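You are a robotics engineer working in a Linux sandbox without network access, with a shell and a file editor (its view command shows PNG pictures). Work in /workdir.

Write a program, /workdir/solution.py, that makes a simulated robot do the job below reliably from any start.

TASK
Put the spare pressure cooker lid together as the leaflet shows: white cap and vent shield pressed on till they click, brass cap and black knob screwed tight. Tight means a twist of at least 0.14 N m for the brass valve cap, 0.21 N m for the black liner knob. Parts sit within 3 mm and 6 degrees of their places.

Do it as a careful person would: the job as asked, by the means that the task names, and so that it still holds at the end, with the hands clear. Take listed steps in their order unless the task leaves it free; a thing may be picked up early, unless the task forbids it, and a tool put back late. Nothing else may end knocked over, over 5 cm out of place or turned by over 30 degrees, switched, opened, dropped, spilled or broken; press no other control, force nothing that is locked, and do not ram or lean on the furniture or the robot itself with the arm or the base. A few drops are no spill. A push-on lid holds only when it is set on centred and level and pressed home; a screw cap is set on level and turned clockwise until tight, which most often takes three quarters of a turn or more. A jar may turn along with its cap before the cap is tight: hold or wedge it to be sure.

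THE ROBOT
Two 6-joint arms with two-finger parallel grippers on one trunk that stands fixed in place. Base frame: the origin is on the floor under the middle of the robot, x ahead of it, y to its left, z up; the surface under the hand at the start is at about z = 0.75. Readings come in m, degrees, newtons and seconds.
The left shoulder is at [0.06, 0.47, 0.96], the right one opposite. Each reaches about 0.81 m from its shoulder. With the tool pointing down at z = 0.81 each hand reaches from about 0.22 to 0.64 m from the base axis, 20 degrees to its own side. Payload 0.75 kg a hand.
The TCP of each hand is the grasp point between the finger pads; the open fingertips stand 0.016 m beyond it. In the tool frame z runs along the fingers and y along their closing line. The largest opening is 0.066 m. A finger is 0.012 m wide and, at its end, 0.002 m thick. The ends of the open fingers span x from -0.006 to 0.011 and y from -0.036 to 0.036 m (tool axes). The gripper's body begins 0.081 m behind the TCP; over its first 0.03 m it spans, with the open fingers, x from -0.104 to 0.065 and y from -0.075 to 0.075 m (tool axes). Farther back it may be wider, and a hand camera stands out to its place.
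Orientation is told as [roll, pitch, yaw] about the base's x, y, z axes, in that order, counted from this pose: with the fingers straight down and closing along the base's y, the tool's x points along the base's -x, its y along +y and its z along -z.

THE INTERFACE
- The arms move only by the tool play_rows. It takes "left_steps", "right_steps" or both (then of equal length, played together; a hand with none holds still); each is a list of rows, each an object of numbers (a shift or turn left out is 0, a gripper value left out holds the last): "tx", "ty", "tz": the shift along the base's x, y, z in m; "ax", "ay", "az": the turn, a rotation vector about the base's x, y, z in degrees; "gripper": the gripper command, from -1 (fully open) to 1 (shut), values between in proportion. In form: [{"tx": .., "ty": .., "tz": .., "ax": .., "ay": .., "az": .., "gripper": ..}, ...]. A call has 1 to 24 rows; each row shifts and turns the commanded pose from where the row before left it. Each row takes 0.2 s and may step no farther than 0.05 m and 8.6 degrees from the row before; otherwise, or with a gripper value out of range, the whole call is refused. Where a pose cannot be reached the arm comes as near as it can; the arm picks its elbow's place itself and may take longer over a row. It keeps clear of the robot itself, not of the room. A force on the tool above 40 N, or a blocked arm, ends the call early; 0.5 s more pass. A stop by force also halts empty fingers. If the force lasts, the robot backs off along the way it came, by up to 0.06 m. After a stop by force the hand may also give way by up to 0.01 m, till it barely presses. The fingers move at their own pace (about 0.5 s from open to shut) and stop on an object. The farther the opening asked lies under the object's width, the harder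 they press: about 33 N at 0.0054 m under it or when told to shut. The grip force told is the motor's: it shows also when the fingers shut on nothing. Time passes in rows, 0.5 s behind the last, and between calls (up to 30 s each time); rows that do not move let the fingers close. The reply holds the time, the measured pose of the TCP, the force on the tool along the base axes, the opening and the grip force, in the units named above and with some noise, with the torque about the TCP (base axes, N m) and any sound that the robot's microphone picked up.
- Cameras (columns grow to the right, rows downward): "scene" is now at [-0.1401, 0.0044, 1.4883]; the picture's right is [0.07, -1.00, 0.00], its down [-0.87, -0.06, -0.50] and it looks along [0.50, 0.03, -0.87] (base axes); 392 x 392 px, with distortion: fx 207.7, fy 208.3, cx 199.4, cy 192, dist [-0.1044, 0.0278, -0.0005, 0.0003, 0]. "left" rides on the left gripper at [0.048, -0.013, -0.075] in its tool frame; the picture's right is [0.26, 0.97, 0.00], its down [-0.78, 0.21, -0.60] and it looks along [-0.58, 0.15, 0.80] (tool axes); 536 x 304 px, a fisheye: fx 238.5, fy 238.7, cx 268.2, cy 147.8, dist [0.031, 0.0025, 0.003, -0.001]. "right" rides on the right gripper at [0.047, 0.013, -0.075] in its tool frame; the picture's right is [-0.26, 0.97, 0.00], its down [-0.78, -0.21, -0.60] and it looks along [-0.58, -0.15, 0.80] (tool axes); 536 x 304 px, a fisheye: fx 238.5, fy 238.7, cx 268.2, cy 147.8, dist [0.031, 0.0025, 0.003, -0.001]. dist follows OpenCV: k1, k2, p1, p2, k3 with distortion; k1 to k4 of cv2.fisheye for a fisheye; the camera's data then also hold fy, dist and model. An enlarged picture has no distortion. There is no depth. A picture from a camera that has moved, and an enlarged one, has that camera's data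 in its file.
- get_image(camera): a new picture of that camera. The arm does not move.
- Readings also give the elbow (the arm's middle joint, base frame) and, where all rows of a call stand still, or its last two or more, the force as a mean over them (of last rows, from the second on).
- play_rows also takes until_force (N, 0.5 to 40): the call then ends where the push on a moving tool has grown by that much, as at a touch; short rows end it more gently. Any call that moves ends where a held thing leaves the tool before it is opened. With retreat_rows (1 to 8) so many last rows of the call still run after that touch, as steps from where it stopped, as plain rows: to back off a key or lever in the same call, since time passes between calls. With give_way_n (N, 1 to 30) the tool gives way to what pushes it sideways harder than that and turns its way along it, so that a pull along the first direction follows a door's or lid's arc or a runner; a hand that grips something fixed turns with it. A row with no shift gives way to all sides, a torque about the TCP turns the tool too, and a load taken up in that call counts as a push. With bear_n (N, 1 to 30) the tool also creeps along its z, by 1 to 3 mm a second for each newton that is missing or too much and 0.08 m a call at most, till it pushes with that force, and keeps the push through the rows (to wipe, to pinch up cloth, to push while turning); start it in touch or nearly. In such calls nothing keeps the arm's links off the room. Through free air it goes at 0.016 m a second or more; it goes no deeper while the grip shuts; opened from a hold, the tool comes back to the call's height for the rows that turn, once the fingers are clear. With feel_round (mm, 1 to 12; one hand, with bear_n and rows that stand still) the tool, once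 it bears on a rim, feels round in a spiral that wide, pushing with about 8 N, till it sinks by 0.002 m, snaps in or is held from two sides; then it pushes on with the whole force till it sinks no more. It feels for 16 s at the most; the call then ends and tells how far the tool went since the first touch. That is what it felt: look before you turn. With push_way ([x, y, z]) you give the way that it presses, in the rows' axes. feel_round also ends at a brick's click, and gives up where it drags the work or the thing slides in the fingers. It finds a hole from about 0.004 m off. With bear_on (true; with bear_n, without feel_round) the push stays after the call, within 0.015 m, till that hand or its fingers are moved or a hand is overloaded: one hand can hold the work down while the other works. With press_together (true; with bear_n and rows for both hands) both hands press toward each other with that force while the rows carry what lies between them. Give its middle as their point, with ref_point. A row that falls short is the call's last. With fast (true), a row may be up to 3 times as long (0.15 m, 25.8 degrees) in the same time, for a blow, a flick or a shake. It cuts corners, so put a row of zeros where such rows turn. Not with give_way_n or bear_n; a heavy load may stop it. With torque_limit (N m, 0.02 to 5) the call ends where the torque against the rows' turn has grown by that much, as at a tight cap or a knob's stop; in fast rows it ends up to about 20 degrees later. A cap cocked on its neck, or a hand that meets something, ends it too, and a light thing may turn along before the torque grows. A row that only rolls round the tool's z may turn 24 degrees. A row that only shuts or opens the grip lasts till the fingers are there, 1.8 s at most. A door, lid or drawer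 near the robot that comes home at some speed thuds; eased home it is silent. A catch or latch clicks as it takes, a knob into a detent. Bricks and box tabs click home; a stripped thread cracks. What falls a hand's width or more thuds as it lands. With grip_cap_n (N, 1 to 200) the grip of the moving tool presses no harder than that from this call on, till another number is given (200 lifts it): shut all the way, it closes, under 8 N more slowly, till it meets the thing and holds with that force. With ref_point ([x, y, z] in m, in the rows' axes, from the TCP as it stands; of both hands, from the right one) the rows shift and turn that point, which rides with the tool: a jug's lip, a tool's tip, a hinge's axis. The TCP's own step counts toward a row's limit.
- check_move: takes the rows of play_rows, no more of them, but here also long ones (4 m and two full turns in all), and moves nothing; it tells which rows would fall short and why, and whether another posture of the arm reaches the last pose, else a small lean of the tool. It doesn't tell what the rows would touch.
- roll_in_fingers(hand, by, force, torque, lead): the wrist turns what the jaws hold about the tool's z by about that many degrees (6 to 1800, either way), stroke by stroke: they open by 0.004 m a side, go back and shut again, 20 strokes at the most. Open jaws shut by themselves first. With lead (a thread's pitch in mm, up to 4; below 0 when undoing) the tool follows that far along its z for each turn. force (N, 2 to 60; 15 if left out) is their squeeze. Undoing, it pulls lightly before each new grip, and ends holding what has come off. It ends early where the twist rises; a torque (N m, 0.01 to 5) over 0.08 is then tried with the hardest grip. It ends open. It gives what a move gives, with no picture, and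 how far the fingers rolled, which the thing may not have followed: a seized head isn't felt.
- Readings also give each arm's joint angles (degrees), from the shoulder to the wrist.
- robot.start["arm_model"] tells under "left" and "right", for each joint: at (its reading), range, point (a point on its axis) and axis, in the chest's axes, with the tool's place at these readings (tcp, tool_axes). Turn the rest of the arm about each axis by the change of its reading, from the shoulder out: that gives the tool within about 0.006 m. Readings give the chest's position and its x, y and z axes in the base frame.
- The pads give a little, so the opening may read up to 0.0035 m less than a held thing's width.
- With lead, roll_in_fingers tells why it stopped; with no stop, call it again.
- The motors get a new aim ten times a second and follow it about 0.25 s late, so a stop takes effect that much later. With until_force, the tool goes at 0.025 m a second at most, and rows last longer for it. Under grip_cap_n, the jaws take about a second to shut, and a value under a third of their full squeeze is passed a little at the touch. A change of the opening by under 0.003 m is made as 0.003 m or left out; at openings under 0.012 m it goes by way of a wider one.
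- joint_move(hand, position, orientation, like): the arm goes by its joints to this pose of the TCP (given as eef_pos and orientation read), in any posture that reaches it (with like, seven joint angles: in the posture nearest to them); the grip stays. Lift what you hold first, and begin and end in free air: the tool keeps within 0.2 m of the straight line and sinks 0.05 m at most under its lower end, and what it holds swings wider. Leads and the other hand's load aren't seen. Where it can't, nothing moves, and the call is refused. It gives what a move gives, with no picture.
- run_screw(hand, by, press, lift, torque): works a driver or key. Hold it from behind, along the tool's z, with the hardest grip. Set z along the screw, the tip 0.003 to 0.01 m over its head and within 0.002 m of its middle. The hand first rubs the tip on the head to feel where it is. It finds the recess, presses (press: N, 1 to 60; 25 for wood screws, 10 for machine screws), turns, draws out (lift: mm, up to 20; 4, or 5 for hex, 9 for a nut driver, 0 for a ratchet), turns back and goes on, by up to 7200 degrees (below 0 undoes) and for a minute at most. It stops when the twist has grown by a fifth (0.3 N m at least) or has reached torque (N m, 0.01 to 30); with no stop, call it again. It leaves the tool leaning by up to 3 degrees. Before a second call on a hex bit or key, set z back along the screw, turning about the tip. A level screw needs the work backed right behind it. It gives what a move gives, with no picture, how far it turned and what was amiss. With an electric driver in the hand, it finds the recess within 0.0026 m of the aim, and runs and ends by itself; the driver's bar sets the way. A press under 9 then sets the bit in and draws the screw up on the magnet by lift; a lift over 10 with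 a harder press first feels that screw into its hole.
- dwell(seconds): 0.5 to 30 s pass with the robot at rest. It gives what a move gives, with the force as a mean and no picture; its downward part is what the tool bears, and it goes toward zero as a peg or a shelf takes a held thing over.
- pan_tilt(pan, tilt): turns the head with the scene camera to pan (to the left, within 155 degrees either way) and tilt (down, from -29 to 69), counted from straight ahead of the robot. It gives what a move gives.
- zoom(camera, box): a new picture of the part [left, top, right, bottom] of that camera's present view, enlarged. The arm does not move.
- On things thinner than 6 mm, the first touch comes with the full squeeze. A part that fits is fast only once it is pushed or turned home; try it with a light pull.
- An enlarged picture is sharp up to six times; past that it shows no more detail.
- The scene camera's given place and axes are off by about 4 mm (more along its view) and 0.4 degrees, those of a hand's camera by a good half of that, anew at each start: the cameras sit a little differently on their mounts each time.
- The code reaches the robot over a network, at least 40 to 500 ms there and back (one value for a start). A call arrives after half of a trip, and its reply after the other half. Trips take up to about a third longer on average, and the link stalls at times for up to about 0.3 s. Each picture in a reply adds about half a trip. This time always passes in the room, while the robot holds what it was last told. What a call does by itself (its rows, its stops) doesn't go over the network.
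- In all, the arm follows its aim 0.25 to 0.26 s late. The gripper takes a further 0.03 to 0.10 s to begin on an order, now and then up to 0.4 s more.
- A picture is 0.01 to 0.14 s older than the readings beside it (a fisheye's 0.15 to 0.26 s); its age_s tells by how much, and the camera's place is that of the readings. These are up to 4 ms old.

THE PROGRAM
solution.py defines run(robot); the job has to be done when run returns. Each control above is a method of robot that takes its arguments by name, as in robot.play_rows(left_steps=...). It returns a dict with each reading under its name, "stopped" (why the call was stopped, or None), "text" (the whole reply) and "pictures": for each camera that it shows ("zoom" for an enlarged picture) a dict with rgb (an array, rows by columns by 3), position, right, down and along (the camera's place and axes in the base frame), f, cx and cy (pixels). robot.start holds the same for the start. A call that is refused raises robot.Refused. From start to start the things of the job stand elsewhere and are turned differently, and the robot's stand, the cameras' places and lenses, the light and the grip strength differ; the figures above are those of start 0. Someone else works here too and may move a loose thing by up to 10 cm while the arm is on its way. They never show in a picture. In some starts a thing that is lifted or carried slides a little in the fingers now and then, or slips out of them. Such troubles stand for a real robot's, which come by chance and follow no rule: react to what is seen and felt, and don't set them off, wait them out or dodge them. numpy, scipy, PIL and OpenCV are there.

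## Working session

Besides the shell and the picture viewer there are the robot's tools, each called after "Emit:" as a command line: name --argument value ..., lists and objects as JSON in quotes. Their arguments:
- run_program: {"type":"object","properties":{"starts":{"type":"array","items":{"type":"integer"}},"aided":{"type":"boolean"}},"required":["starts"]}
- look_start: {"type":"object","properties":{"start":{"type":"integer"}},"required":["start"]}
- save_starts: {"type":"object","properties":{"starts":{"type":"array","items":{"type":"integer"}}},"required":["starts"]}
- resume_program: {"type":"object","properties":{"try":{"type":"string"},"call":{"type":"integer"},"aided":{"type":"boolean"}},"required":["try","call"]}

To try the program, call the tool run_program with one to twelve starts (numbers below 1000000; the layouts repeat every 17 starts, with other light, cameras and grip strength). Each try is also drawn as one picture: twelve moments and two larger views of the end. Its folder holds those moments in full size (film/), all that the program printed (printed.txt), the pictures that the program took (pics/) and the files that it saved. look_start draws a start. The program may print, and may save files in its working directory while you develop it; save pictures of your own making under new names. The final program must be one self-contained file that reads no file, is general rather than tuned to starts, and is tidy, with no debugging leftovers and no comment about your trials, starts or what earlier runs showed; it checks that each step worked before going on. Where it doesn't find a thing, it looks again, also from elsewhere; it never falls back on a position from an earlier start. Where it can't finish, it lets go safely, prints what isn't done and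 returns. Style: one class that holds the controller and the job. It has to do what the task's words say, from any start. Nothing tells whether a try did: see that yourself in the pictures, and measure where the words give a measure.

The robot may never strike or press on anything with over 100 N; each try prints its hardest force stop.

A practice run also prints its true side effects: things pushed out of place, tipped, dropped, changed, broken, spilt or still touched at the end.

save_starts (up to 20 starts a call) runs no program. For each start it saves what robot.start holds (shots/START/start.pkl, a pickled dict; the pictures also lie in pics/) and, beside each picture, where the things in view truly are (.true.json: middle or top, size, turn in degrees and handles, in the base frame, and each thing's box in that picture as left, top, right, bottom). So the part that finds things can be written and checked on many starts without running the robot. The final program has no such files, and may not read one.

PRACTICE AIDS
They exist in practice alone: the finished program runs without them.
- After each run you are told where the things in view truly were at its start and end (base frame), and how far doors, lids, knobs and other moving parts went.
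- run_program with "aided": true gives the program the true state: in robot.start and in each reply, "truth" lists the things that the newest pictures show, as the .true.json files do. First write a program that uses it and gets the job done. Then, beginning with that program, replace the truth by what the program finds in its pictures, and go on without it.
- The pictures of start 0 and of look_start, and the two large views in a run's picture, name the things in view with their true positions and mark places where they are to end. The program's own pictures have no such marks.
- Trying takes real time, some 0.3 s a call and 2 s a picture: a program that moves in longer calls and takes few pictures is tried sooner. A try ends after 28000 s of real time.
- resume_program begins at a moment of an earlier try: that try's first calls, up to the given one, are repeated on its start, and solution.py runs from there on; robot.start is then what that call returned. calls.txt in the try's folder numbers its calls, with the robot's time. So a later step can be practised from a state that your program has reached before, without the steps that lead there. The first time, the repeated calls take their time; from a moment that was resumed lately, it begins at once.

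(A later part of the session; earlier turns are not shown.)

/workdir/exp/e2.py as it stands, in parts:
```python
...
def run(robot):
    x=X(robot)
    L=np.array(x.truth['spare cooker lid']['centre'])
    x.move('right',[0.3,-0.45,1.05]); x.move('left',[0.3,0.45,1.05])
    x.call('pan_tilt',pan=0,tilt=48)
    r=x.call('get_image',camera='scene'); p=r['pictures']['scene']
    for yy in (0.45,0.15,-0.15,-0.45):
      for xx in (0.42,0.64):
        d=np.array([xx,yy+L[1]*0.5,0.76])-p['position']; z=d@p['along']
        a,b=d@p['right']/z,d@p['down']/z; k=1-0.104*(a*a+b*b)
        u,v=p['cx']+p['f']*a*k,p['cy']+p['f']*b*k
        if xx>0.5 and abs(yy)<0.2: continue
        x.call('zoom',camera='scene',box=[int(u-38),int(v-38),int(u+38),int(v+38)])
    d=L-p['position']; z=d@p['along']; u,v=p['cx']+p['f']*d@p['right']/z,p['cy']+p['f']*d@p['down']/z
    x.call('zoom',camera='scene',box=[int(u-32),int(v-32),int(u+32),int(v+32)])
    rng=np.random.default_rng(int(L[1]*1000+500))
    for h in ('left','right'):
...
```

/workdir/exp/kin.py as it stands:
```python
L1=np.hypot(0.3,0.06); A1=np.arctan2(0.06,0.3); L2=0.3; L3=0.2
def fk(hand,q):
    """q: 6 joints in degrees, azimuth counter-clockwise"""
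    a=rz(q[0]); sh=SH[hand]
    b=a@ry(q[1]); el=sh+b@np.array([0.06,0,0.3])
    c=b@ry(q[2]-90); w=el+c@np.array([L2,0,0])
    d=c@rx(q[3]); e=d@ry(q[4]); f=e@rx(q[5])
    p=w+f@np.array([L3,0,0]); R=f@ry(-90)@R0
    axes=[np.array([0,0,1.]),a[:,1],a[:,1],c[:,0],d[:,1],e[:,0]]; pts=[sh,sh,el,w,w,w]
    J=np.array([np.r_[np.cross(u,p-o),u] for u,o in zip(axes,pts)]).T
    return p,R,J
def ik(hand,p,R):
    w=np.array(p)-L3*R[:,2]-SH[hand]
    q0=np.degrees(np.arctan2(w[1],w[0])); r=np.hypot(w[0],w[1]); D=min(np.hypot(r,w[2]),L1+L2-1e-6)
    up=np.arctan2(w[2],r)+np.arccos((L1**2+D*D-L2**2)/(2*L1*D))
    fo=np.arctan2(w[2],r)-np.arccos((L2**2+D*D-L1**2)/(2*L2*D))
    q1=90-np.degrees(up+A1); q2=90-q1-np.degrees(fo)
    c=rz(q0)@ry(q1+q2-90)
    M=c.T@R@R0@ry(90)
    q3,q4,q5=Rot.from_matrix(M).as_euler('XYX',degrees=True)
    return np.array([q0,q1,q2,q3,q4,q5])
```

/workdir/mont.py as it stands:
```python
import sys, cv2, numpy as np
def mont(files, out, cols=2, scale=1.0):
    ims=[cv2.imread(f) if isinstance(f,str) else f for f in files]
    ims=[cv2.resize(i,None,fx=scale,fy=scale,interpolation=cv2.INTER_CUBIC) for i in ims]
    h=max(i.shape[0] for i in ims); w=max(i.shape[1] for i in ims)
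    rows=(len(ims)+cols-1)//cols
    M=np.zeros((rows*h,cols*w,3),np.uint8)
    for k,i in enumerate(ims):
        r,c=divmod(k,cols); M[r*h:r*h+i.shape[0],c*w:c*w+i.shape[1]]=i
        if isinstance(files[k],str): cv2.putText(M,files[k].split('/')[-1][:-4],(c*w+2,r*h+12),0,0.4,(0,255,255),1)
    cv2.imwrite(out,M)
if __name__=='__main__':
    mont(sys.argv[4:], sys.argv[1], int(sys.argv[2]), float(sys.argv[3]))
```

View /workdir/tmp/a.png

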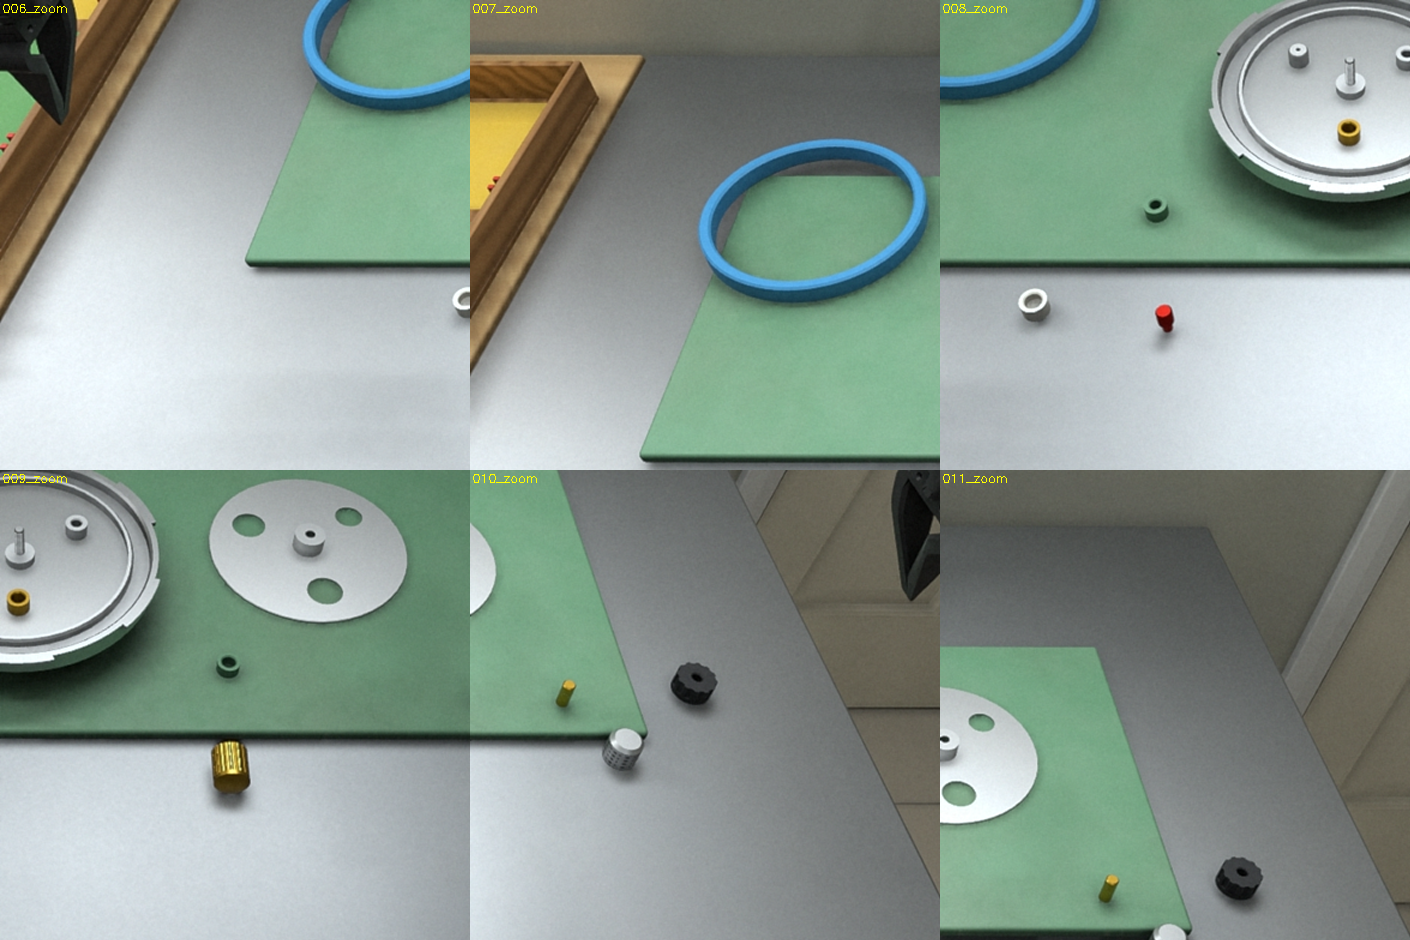

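View /workdir/tmp/b.png

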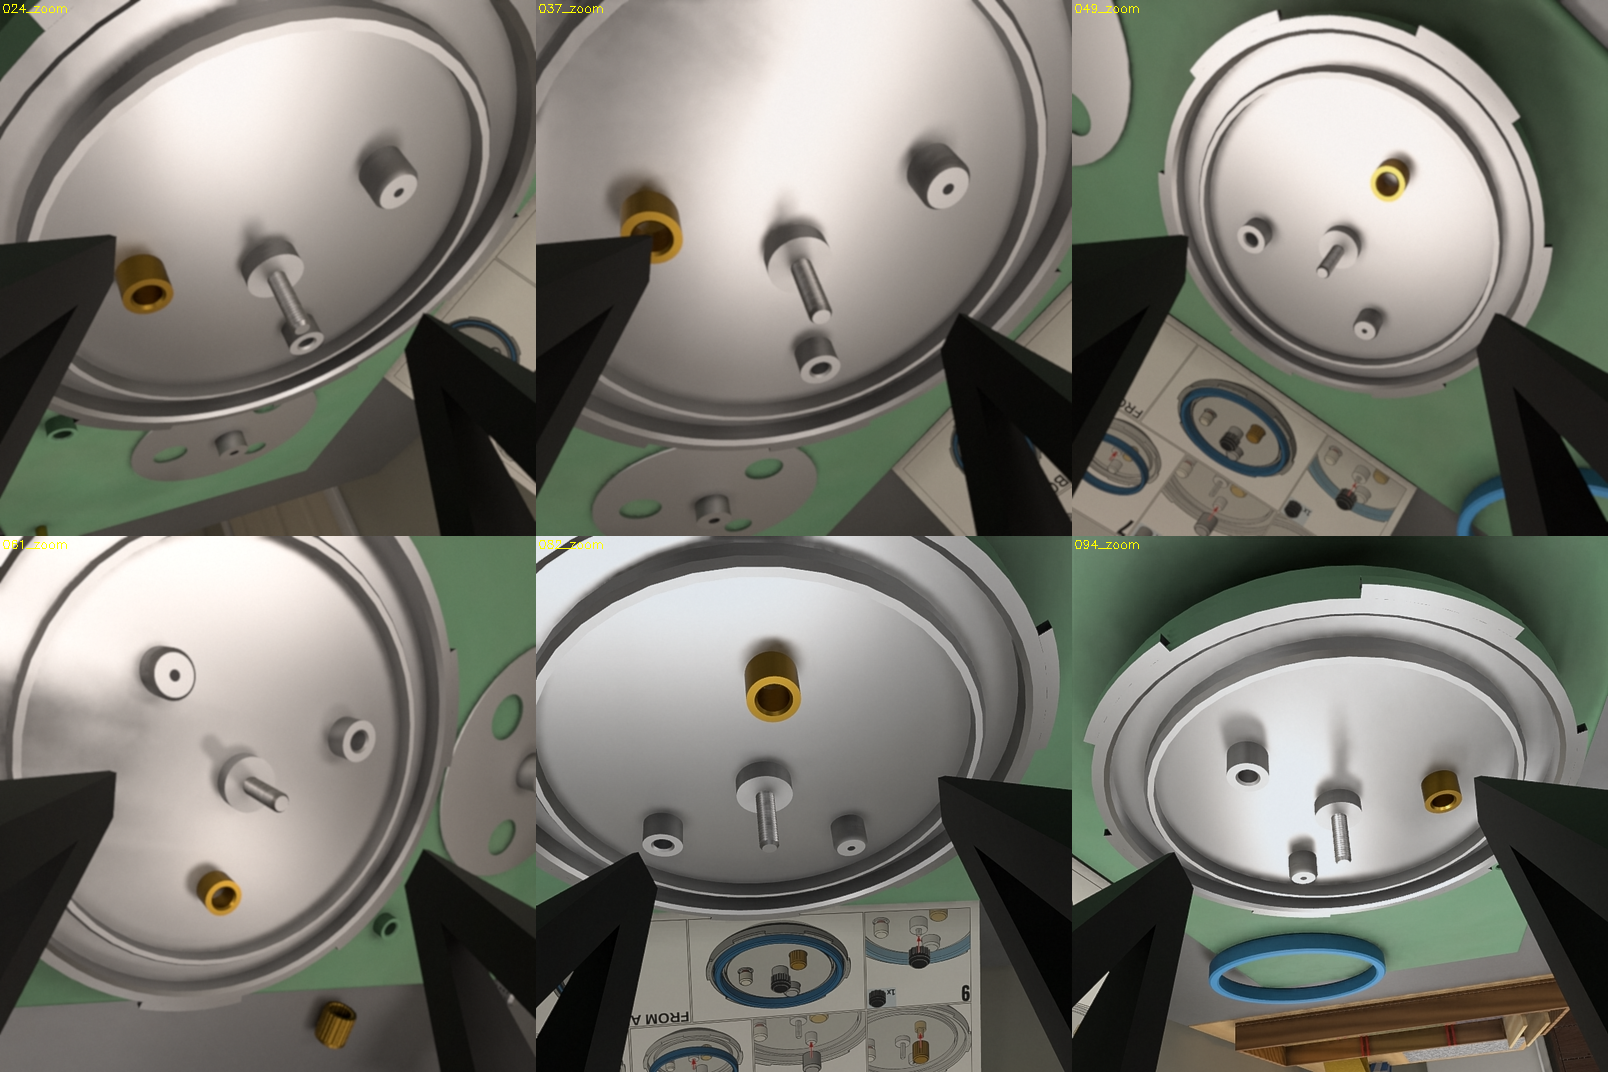

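```bash
cd /workdir; cat > exp/vis0.py <<'EOF'
import json, glob, os
def load(path):
    c=json.load(open(path[:-4]+'.json')); c['rgb']=cv2.imread(path)[:,:,::-1].copy(); return c
def prep(c):
    c=dict(c); c['C']=np.array(c['position'],float)
    U,_,V=np.linalg.svd(np.array([c['right'],c['down'],c['along']],float)); c['R']=(U@V).T
    im=cv2.GaussianBlur(c['rgb'].astype(np.float32),(0,0),0.8)
    c['gx']=cv2.Sobel(im,-1,1,0,scale=1/8); c['gy']=cv2.Sobel(im,-1,0,1,scale=1/8)
    return c
def proj(c,X):
    z=np.maximum(X[...,2],1e-4); a=X[...,0]/z; b=X[...,1]/z; m=c.get('model')
    if m=='fisheye':
        r=np.maximum(np.hypot(X[...,0],X[...,1]),1e-9); t=np.arctan2(r,X[...,2]); k=c['dist']; t2=t*t
        s=t*(1+t2*(k[0]+t2*(k[1]+t2*(k[2]+t2*k[3]))))/r; a=X[...,0]*s; b=X[...,1]*s
    elif m=='radial':
        k=c['dist']; r2=a*a+b*b; s=1+r2*(k[0]+r2*(k[1]+r2*k[4]))
        a,b=a*s+2*k[2]*a*b+k[3]*(r2+2*a*a),b*s+k[2]*(r2+2*b*b)+2*k[3]*a*b
    return np.stack([c['cx']+c['f']*a,c['cy']+c.get('fy',c['f'])*b],-1)
def solid(profile):
    g=np.zeros((400,600),np.uint8); p=np.array(profile)[:,:2]; z0=p[:,1].min()
    cv2.fillPoly(g,[np.round((p-[0,z0])/0.2*16).astype(np.int32)],1,shift=4)
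    return cv2.erode(np.pad(g,((1,0),(0,0))),np.ones((3,3),np.uint8))[1:],z0
def edges(bodies,eye,ds=1.5,frozen=None):
    """bodies: (xy, profile[(r,z,flag)]) in mm in the object's frame."""
    P=[];T=[];I=[]
    for bi,(xy,prof) in enumerate(bodies):
        o=np.array([xy[0],xy[1],0.]); e=eye-o
        for vi,(r,z,flag) in enumerate(prof):
            if flag&1:
                n=int(min(max(2*np.pi*r/ds,16),110)); a=np.arange(n)*2*np.pi/n
                P.append(o+np.c_[r*np.cos(a),r*np.sin(a),np.full(n,z)]); T.append(np.c_[-np.sin(a),np.cos(a),np.zeros(n)])
                I.append(np.c_[np.full(n,bi),np.full(n,vi),a,np.zeros(n)])
            if flag&2:
                r2,z2,_=prof[vi+1]; l=np.hypot(r2-r,z2-z); nr,nz=(z2-z)/l,(r-r2)/l
                cs=(nr*r+nz*(z-e[2]))/(nr*np.hypot(e[0],e[1])+1e-12)
                if abs(cs)<1:
                    n=max(int(l/ds),1); s=(np.arange(n)+.5)/n
                    for sg in (1,-1):
                        a=np.arctan2(e[1],e[0])+sg*np.arccos(cs); u=np.array([np.cos(a),np.sin(a),0])
                        t=u*(r2-r)+[0,0,z2-z]
                        P.append(o+u*r+[0,0,z]+s[:,None]*t); T.append(np.tile(t/l,(n,1))); I.append(np.c_[np.full(n,bi),np.full(n,vi),np.full(n,a),s])
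    P=np.vstack(P);T=np.vstack(T);I=np.vstack(I)
    d=eye-P; d/=np.linalg.norm(d,axis=1,keepdims=True)
    S=P[:,None]+d[:,None]*np.arange(1,70,1.2)[None,:,None]
    ok=np.ones(len(P),bool)
    for xy,prof in bodies:
        g,z0=solid(prof)
        ri=(np.hypot(S[...,0]-xy[0],S[...,1]-xy[1])/0.2+.5).astype(int); zi=np.floor((S[...,2]-z0)/0.2+.5).astype(int)
        m=(ri<600)&(zi>=0)&(zi<400); hit=np.zeros(m.shape,bool); hit[m]=g[zi[m],ri[m]]>0; ok&=~hit.any(1)
    return P[ok],T[ok],I[ok]
def screen(c,R,t,P,T):
    X=P@R.T+t; uv=proj(c,X); d=proj(c,X+0.05*T@R.T)-uv; d/=np.linalg.norm(d,axis=1,keepdims=True)+1e-12
    return X,uv,np.c_[-d[:,1],d[:,0]]
def inside(c,uv,m=3):
    h,w=c['rgb'].shape[:2]; ok=(uv[:,0]>m)&(uv[:,0]<w-1-m)&(uv[:,1]>m)&(uv[:,1]<h-1-m)
    if 'mask' in c: ok[ok]=c['mask'][uv[ok,1].astype(int),uv[ok,0].astype(int)]==0
    return ok
def resp(c,uv,n,s):
    Q=(uv[:,None]+n[:,None]*s[None,:,None]).astype(np.float32)
    gx=cv2.remap(c['gx'],Q[...,0],Q[...,1],cv2.INTER_CUBIC); gy=cv2.remap(c['gy'],Q[...,0],Q[...,1],cv2.INTER_CUBIC)
    nx,ny=n[:,0,None,None],n[:,1,None,None]
    return np.linalg.norm(gx*nx+gy*ny,axis=2),np.linalg.norm(gx*ny-gy*nx,axis=2)
def match(c,uv,n,w):
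    s=np.arange(-w-.5,w+.6,.5); a,b=resp(c,uv,n,s)
    pk=(a[:,1:-1]>=a[:,:-2])&(a[:,1:-1]>a[:,2:]); q=np.maximum(a-1.5*b,0)[:,1:-1]; q=q/(q+6)
    sc=pk*q*np.exp(-.5*(s[1:-1]/(0.7*w))**2); k=sc.argmax(1); i=np.arange(len(k))
    l,m,r=a[i,k],a[i,k+1],a[i,k+2]
    return s[k+1]+0.25*(l-r)/np.minimum(l-2*m+r,-1e-6), q[i,k]*(sc[i,k]>0)
def refine(c,bodies,R,t,ws=(6,4,3,2,2),ds=1.5):
    for w in ws:
        P,T,I=edges(bodies,-R.T@t,ds); X,uv,n=screen(c,R,t,P,T); ok=inside(c,uv); P,X,uv,n,I=P[ok],X[ok],uv[ok],n[ok],I[ok]
        if len(P)<20: return R,t,0,None
        d,q=match(c,uv,n,w)
        G=np.stack([((proj(c,X+0.01*e)-uv)*n).sum(1)/0.01 for e in np.eye(3)],1)
        J=np.c_[G,np.cross(X-t,G)]; x=np.zeros(6)
        for it in range(6):
            e=d-J@x; W=q/(1+(e/(0.25*w))**2)**2
            x=np.linalg.solve(J.T@(J*W[:,None])+np.diag([.003]*3+[30]*3),J.T@(W*d))
        R=Rot.from_rotvec(x[3:]).as_matrix()@R; t=t+x[:3]
    return R,t,np.mean(q*np.exp(-.5*(e/0.7)**2)),(I,uv+n*d[:,None],n,W,e)
def omaps(c,sig=1.5):
    out=[]
    for k in range(8):
        co,si=np.cos(k*np.pi/8),np.sin(k*np.pi/8)
        a=np.linalg.norm(c['gx']*co+c['gy']*si,axis=2); b=np.linalg.norm(c['gx']*si-c['gy']*co,axis=2)
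        q=np.maximum(a-1.2*b,0); q=q/(q+6)
        if 'mask' in c: q[c['mask']>0]=0.1
        out.append(cv2.GaussianBlur(q,(0,0),sig)-0.7*cv2.GaussianBlur(q,(0,0),sig*4))
    return out
def coarse(c,bodies,R,t,rad=40):
    M=[np.pad(m,rad+1) for m in omaps(c)]; res=[]
    P,T,I=edges(bodies,-R.T@t,2.0); v=t/np.linalg.norm(t)
    for rot in (-4,-2,0,2,4):
        for sc in (0.94,0.97,1,1.03,1.06):
            R2=Rot.from_rotvec(v*rot,degrees=True).as_matrix()@R; t2=t*sc
            X,uv,n=screen(c,R2,t2,P,T); ok=inside(c,uv,0); k=np.round(np.arctan2(n[:,1],n[:,0])/(np.pi/8)).astype(int)%8
            A=np.zeros((2*rad+1,2*rad+1),np.float32)
            for (u,w),kk in zip(np.round(uv[ok]).astype(int),k[ok]): A+=M[kk][w+1:w+2*rad+2,u+1:u+2*rad+2]
            j,i=np.unravel_index(A.argmax(),A.shape)
            u0=proj(c,t2); ax=np.linalg.svd(v[None])[2][1:]
            G=np.stack([(proj(c,t2+1e-3*np.cross(a,t2))-u0)/1e-3 for a in ax],1)
            Q=Rot.from_rotvec(np.linalg.solve(G,[i-rad,j-rad])@ax).as_matrix()
            res.append((A.max(),Q@R2,Q@t2))
    res.sort(key=lambda r:-r[0])
    return max((refine(c,bodies,r[1],r[2],ds=2.0) for r in res[:5]),key=lambda r:r[2])
def draw(c,bodies,R,t,z=2):
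    im=cv2.resize(c['rgb'][:,:,::-1],None,fx=z,fy=z,interpolation=cv2.INTER_CUBIC)
    P,T,I=edges(bodies,-R.T@t); X,uv,n=screen(c,R,t,P,T)
    for u in uv[inside(c,uv)]: cv2.circle(im,tuple(np.round(((u+.5)*z-.5)*8).astype(int)),6,(255,0,255),-1,cv2.LINE_AA,3)
    return im
def lid(p):
    f=0.
    def seat(r,h,ri,ch): return [(ri,f,0),(r,f,2),(r,h,1),(ri+ch,h,1),(ri,h-ch,0)]
    return [((0,0),[(0,f,0),(p['cr'],f,2),(p['cr'],p['ch'],1),(p['sr'],p['ch'],2),(p['sr'],p['sh']-.8,0),(p['sr']-.8,p['sh'],1),(0,p['sh'],0)]),
      ((p['bx'],p['by']),seat(p['br'],p['bh'],p['bi'],p['bc'])),
      ((p['fx'],p['fy']),seat(p['fr'],p['fh'],p['fi'],p['fc'])),
      ((p['vx'],p['vy']),[(p['vi'],f,0),(p['vr'],f,2),(p['vr'],p['vh']-p['vc'],0),(p['vt'],p['vh'],1),(p['vi'],p['vh'],1)]),
      ((0,0),[(p['wi'],f,0),(p['wo'],f,0),(p['wo'],p['wh'],1),(p['wi'],p['wh'],1)]),
      ((0,0),[(p['ri'],-5,0),(p['ro'],-5,0),(p['ro'],p['rh'],1),(p['ri'],p['rh'],1)])]
EOF
cat > tmp/lid1.py <<'EOF'
exec(open('exp/lib0.py').read()); exec(open('exp/kin.py').read()); exec(open('exp/vis0.py').read())
from mont import mont
p=dict(cr=12,ch=10,sr=4,sh=43,bx=-50,by=0,br=9.2,bh=14,bi=5.5,bc=1,fx=25,fy=-43.3,fr=9,fh=12,fi=4,fc=1,vx=25,vy=43.3,vi=2,vr=8.5,vh=16,vc=2,vt=7,wi=88.5,wo=91.5,wh=8,ri=108,ro=112,rh=12)
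O=np.array([538,30,790.]); ims=[]
for f in ['runs/004_start0/pics/009_zoom.png']+sorted(glob.glob('runs/006_start2/pics/*zoom.png'))[7:12]:
    c=prep(load(f))
    if c['f']<1000: c['mask']=cv2.dilate(cv2.morphologyEx((c['rgb'].max(2)<45).astype(np.uint8),cv2.MORPH_OPEN,np.ones((9,9))),np.ones((11,11)))
    R=c['R'].T; t=R@(O-c['C']*1000)
    t0=time.time(); R2,t2,s,_=coarse(c,lid(p),R,t,70); print(f,s,t2-t,Rot.from_matrix(R2@R.T).as_rotvec(degrees=True),time.time()-t0)
    ims.append(draw(c,lid(p),R2,t2,1.8 if c['f']>1000 else 1.3))
mont(ims[:4],'tmp/a.png',2)
EOF
PYTHONPATH=. python3 tmp/lid1.py
```

```text
Traceback (most recent call last):
  File "/workdir/tmp/lid1.py", line 1, in <module>
    exec(open('exp/lib0.py').read()); exec(open('exp/kin.py').read()); exec(open('exp/vis0.py').read())
    ~~~~^^^^^^^^^^^^^^^^^^^^^^^^^^^^
  File "<string>", line 1, in <module>
ModuleNotFoundError: No module named 'cv2'
```

View /workdir/tmp/a.png

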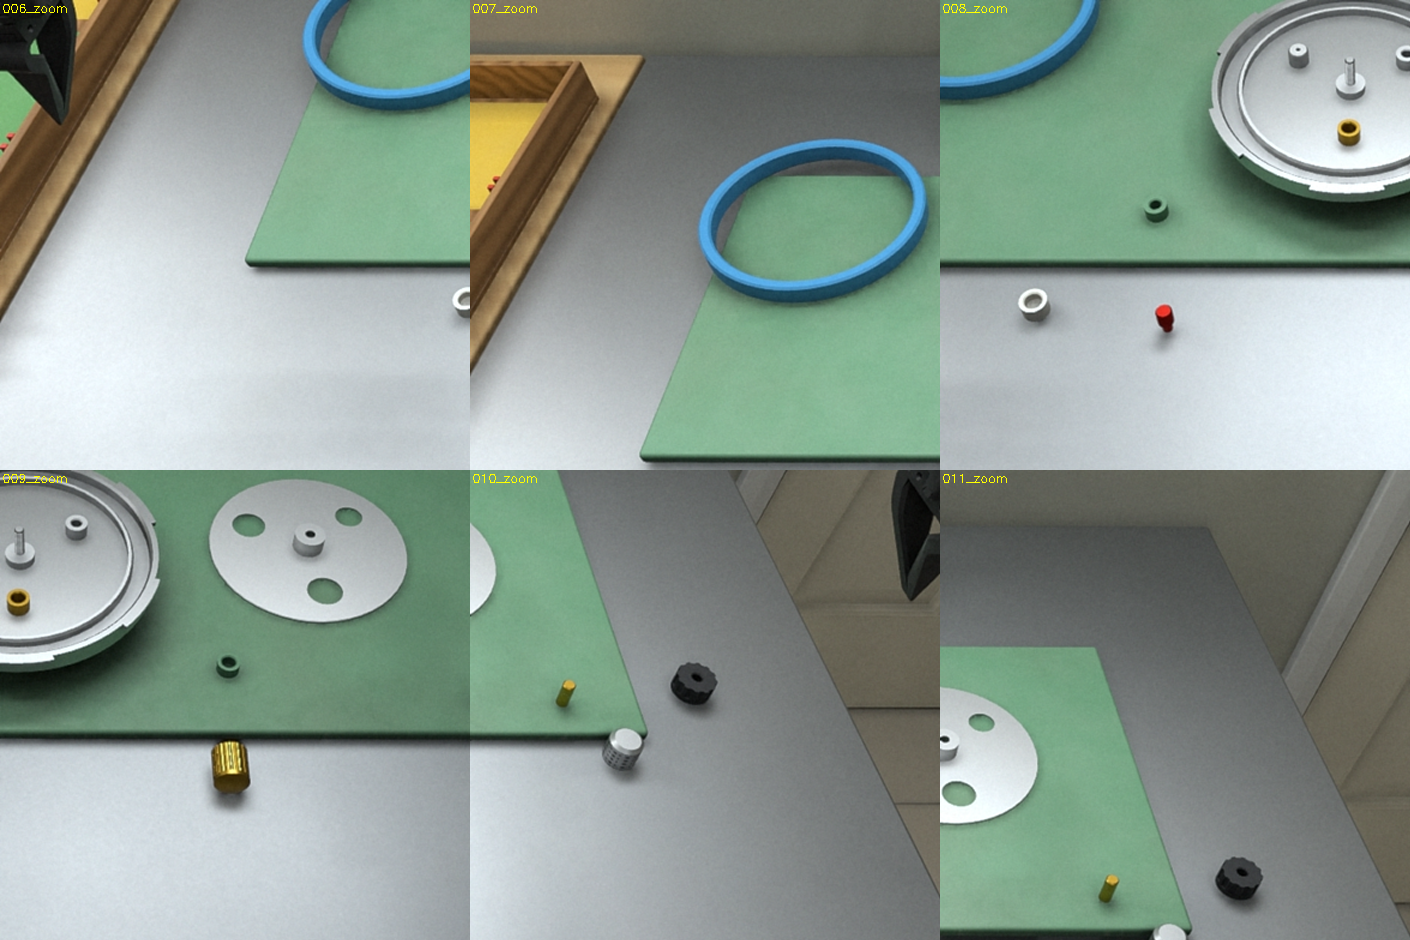

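```bash
cd /workdir; sed -i 's/^from mont import mont/import sys; sys.path.insert(0,"."); from mont import mont/' tmp/lid1.py; python3 tmp/lid1.py
```

```text
runs/004_start0/pics/009_zoom.png 0.44265765122509704 [ -2.97799724 -11.79294857   1.42409158] [ 0.80758383 -0.08583442  0.53467023] 0.6383183002471924
runs/006_start2/pics/024_zoom.png 0.3556965854210152 [ 1.80744777  2.44337505 -1.26715774] [ 1.43040373  1.54752758 -0.61485638] 0.7291951179504395
runs/006_start2/pics/037_zoom.png 0.3064391178486455 [ 2.30240487  1.93818419 -4.91667845] [ 0.27293806  1.75989626 -0.85159394] 0.668036937713623
runs/006_start2/pics/049_zoom.png 0.3259270541543338 [3.65239857 3.21436473 7.71634201] [-9.98080793e-04  4.48082908e-01  1.50327924e+00] 0.7914156913757324
runs/006_start2/pics/061_zoom.png 0.3541218268151828 [-0.52800864  4.57478051 -0.22454086] [-1.17108751 -2.05130601  0.89737109] 0.7549967765808105
runs/006_start2/pics/082_zoom.png 0.321785226741653 [-17.0044329    2.62149157   8.01272099] [-1.44984786 -4.13342811  1.67114116] 0.7859771251678467
```

View /workdir/tmp/a.png

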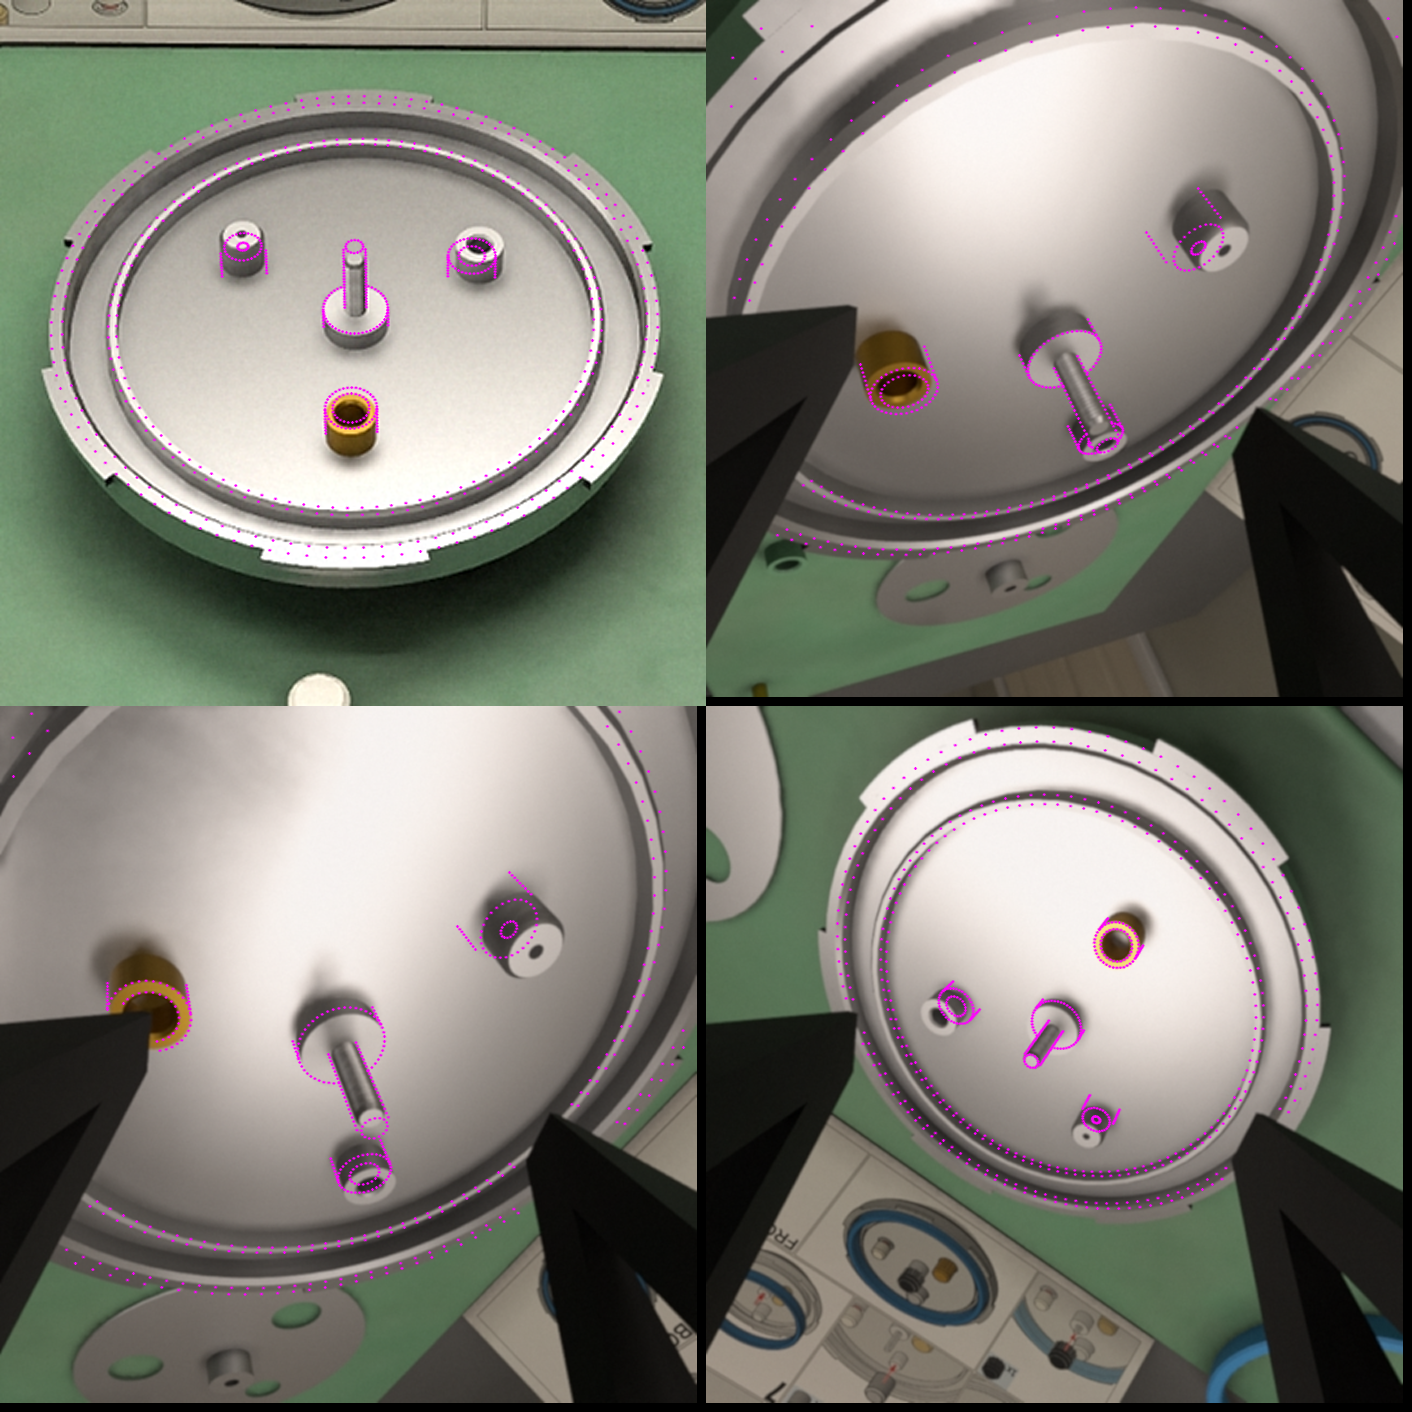

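```bash
cd /workdir; cat > tmp/lid2.py <<'EOF'
exec(open('exp/lib0.py').read()); exec(open('exp/kin.py').read()); exec(open('exp/vis0.py').read())
import sys; sys.path.insert(0,"."); from mont import mont
from scipy.optimize import least_squares
np.set_printoptions(precision=2,suppress=True,linewidth=200)
obs={'024':[(148,295),(300,328),(275,275),(303,342),(398,191)],'037':[(116,235),(286,317),(262,263),(283,368),(411,188)],'049':[(316,183),(251,272),(266,248),(179,239),(292,331)],
'061':[(222,361),(282,267),(248,247),(358,205),(174,139)],'082':[(237,163),(234,311),(228,256),(127,308),(315,312)],'094':[(370,265),(271,323),(266,271),(176,240),(231,342)]}
cs=[(prep(load(f'runs/006_start2/pics/{k}_zoom.png')),np.array(v,float)) for k,v in obs.items()]
cs.append((prep(load('runs/004_start0/pics/009_zoom.png')),np.array([(351,412),(354.5,259),(355.5,310),(479.5,244),(241.5,234)])/1.8-.5))
O=np.array([538,30,790.])
def f(x):
    P=np.array([[x[0],0,x[1]],[0,0,43],[0,0,x[2]],x[3:6],x[6:9]]); r=[]
    for i,(c,uv) in enumerate(cs):
        d=x[9+6*i:15+6*i]; R=Rot.from_rotvec(d[3:],degrees=True).as_matrix()@c['R'].T; t=c['R'].T@(O-c['C']*1000)+d[:3]
        r+=list((proj(c,P@R.T+t)-uv).ravel()*(1 if i<6 else 3))+list(d/([15]*3+[3]*3) if i<6 else d/([8]*3+[.4]*3))
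    return r
s=least_squares(f,np.r_[-50,14,10,25,-43,12,25,43,16,np.zeros(42)]); print(s.x[:9],s.cost); print(s.x[9:].reshape(-1,6))
x=s.x
p=dict(cr=12,ch=x[2],sr=4,sh=43,bx=x[0],by=0,br=9.2,bh=x[1],bi=5.5,bc=1,fx=x[3],fy=x[4],fr=9,fh=x[5],fi=4,fc=1,vx=x[6],vy=x[7],vi=2,vr=8.5,vh=x[8],vc=2,vt=7,wi=88.5,wo=91.5,wh=10,ri=107,ro=112,rh=14)
ims=[]
for i in (6,0,1,3):
    c=cs[i][0]; d=x[9+6*i:15+6*i]; R=Rot.from_rotvec(d[3:],degrees=True).as_matrix()@c['R'].T; t=c['R'].T@(O-c['C']*1000)+d[:3]
    ims.append(draw(c,lid(p),R,t,1.8 if c['f']>1000 else 1.3))
mont(ims,'tmp/a.png',2)
pickle.dump((p,x),open('tmp/lid2.pkl','wb'))
EOF
python3 tmp/lid2.py
```

```text
[-51.58  20.08  15.1   29.62 -45.56  19.94  30.95  44.26  23.36] 36.309238455777674
[[ -1.07  -3.13   1.36   0.57  -1.95   0.48]
 [  1.1   -2.2    0.96   0.76  -1.47   0.79]
 [  3.36   3.62   5.11  -0.93  -1.02   1.  ]
 [ -4.77   1.33   1.1   -0.26  -2.45   0.45]
 [-17.3   -2.45   7.22   1.29  -3.81   1.76]
 [ -3.67  -3.45  -0.96   1.48  -1.67   4.01]
 [ -2.56  -7.47   0.37   0.34   0.26   0.23]]
```

View /workdir/tmp/a.png

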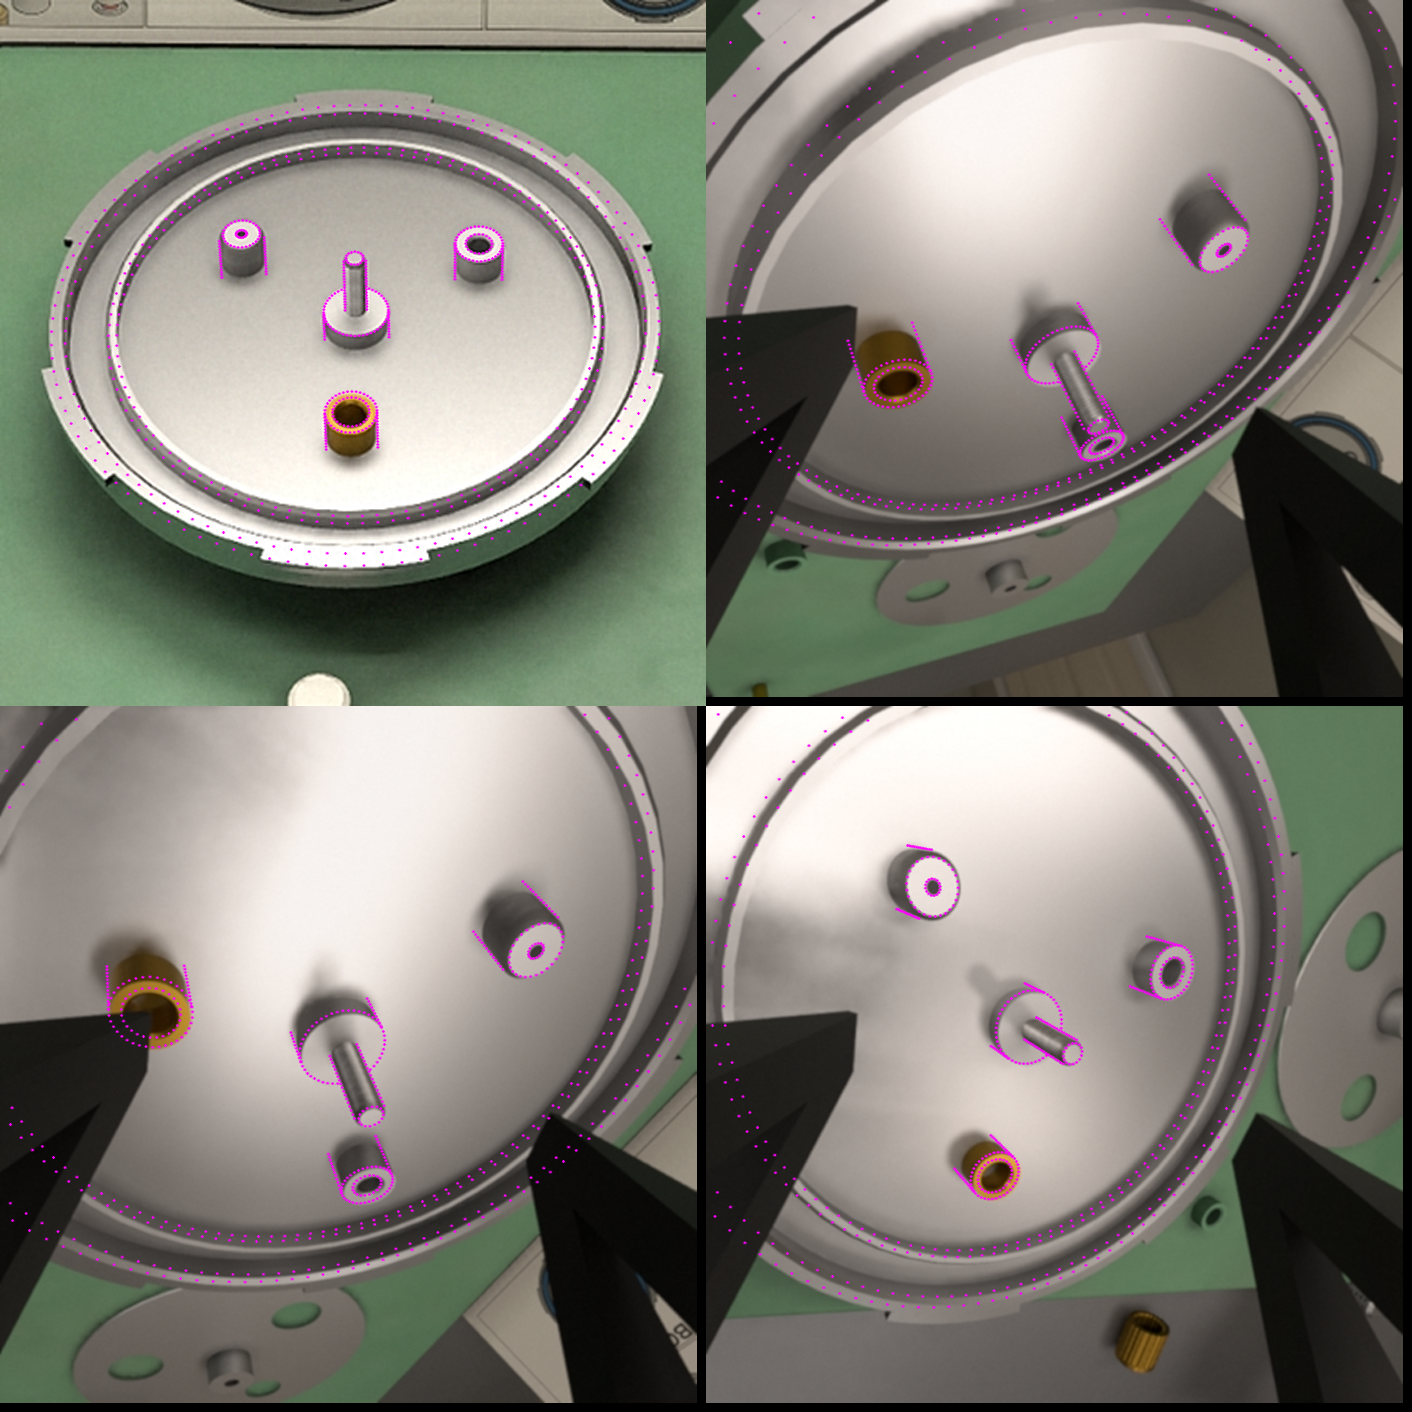

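```bash
cd /workdir; cat > tmp/lid3.py <<'EOF'
exec(open('exp/lib0.py').read()); exec(open('exp/kin.py').read()); exec(open('exp/vis0.py').read())
import sys; sys.path.insert(0,"."); from mont import mont
np.set_printoptions(precision=2,suppress=True,linewidth=200)
p=dict(cr=12,ch=10,sr=4,sh=38,bx=-52,by=0,br=9,bh=15,bi=5.5,bc=1,fx=30,fy=-45,fr=9,fh=15,fi=4,fc=1,vx=30,vy=45,vi=2,vr=8.5,vh=18,vc=2,vt=7,wi=88.5,wo=91.5,wh=9,ri=107,ro=112,rh=12)
Ls={0:30,7:-170,2:30,16:-70}; V=[]
for s,y in Ls.items():
    O=np.array([538,y,795.])
    for f in sorted(glob.glob(f'runs/006_start{s}/pics/*zoom.png'))[6:]:
        c=prep(load(f))
        if c['f']<1000: c['mask']=cv2.dilate(cv2.morphologyEx((c['rgb'].max(2)<45).astype(np.uint8),cv2.MORPH_OPEN,np.ones((9,9))),np.ones((11,11)))
        R=c['R'].T; t=R@(O-c['C']*1000); R2,t2,sc,_=coarse(c,lid(p),R,t,70); V.append([c,R2,t2,sc,R,t,f])
print(np.array([v[3] for v in V]))
keys=[k for k in p if k not in('by','sh','bi','fi','vc','bc','fc')]; keys=[k for k in keys]+['bi','fi']
def pts(p,I):
    B=lid(p); out=np.zeros((len(I),3))
    for bi,(xy,pr) in enumerate(B):
        m=I[:,0]==bi; pr=np.array(pr); vi=I[m,1].astype(int); s=I[m,3]; v2=np.minimum(vi+1,len(pr)-1)
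        r=pr[vi,0]*(1-s)+pr[v2,0]*s; z=pr[vi,1]*(1-s)+pr[v2,1]*s
        out[m]=np.c_[xy[0]+r*np.cos(I[m,2]),xy[1]+r*np.sin(I[m,2]),z]
    return out
for it,w in enumerate((5,4,4,3,3,2,2,2)):
    H=np.eye(len(keys))*0.01; g=np.zeros(len(keys)); med=np.median([v[3] for v in V])
    for v in V:
        c=v[0]; v[1],v[2],v[3],m=refine(c,lid(p),v[1],v[2],ws=(w,w))
        if v[3]<0.7*med: continue
        I,uv,n,W,e=m; R,t=v[1],v[2]; X=pts(p,I)@R.T+t; u0=proj(c,X); d=((uv-u0)*n).sum(1)
        G=np.stack([((proj(c,X+0.01*a)-u0)*n).sum(1)/0.01 for a in np.eye(3)],1); J=np.c_[G,np.cross(X-t,G)]
        K=np.stack([(G*((pts({**p,k:p[k]+1},I)-pts(p,I))@R.T)).sum(1) for k in keys],1)
        W=np.where(np.abs(d)<w,W*(1+(e/(0.25*w))**2)**2/(1+(d/(0.4*w))**2)**2,0)
        A=J.T@(J*W[:,None]); b=J.T@(W*d)
        if c['f']>1000: vv=t/np.linalg.norm(t); A[:3,:3]+=np.outer(vv,vv)*0.3; b[:3]+=vv*0.3*(vv@(v[5]-t))
        Bm=J.T@(K*W[:,None]); Ai=np.linalg.inv(A)
        H+=K.T@(K*W[:,None])-Bm.T@Ai@Bm; g+=K.T@(W*d)-Bm.T@Ai@b
    H[keys.index('bx'),keys.index('bx')]+=1e6
    dx=np.linalg.solve(H,g)
    for k,a in zip(keys,dx): p[k]+=a
    print(w,med)
print({k:round(float(a),2) for k,a in p.items()})
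print(np.array([v[3] for v in V]))
for v in V:
    if v[0]['f']>1000: print(v[2]-v[5],Rot.from_matrix(v[1]@v[4].T).as_rotvec(degrees=True))
ims=[draw(v[0],lid(p),v[1],v[2],1.8 if v[0]['f']>1000 else 1.3) for v in (V[9],V[10],V[15],V[30])]
mont(ims,'tmp/a.png',2); pickle.dump(p,open('tmp/lid3.pkl','wb'))
EOF
python3 tmp/lid3.py
```

```text
[0.54 0.45 0.51 0.45 0.41 0.4  0.42 0.43 0.41 0.56 0.42 0.42 0.43 0.42 0.37 0.33 0.37 0.44 0.45 0.44 0.5  0.4  0.4  0.4  0.35 0.41 0.45 0.52 0.38 0.44 0.39 0.41 0.45 0.43 0.36 0.41]
5 0.417017155536062
4 0.42304781619686527
4 0.48745761567111845
3 0.5487604986722959
3 0.5832025393061351
2 0.5998117169750745
2 0.6102074558070039
2 0.6221314903123856
{'cr': 12.01, 'ch': 10.84, 'sr': 3.92, 'sh': 38.0, 'bx': -52.0, 'by': 0.0, 'br': 8.96, 'bh': 14.95, 'bi': 5.25, 'bc': 1.0, 'fx': 30.02, 'fy': -46.02, 'fr': 9.01, 'fh': 14.82, 'fi': 4.09, 'fc': 1.0, 'vx': 32.1, 'vy': 44.01, 'vi': 1.76, 'vr': 8.45, 'vh': 16.85, 'vc': 2.0, 'vt': 7.05, 'wi': 89.31, 'wo': 92.25, 'wh': 9.39, 'ri': 107.4, 'ro': 112.01, 'rh': 13.83}
[0.69 0.59 0.66 0.58 0.61 0.6  0.64 0.62 0.64 0.69 0.64 0.64 0.57 0.39 0.67 0.43 0.6  0.65 0.64 0.59 0.65 0.39 0.6  0.64 0.63 0.65 0.66 0.66 0.59 0.6  0.56 0.62 0.38 0.66 0.46 0.63]
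[-1.05 -7.44 -1.11] [ 0.39 -0.14  0.46]
[-2.56  2.85 -3.41] [-0.28 -0.18 -0.29]
[-4.2   0.27 -5.42] [ 0.24 -0.19  0.18]
[-8.08  5.23  2.11] [-0.17 -0.26 -0.15]
```

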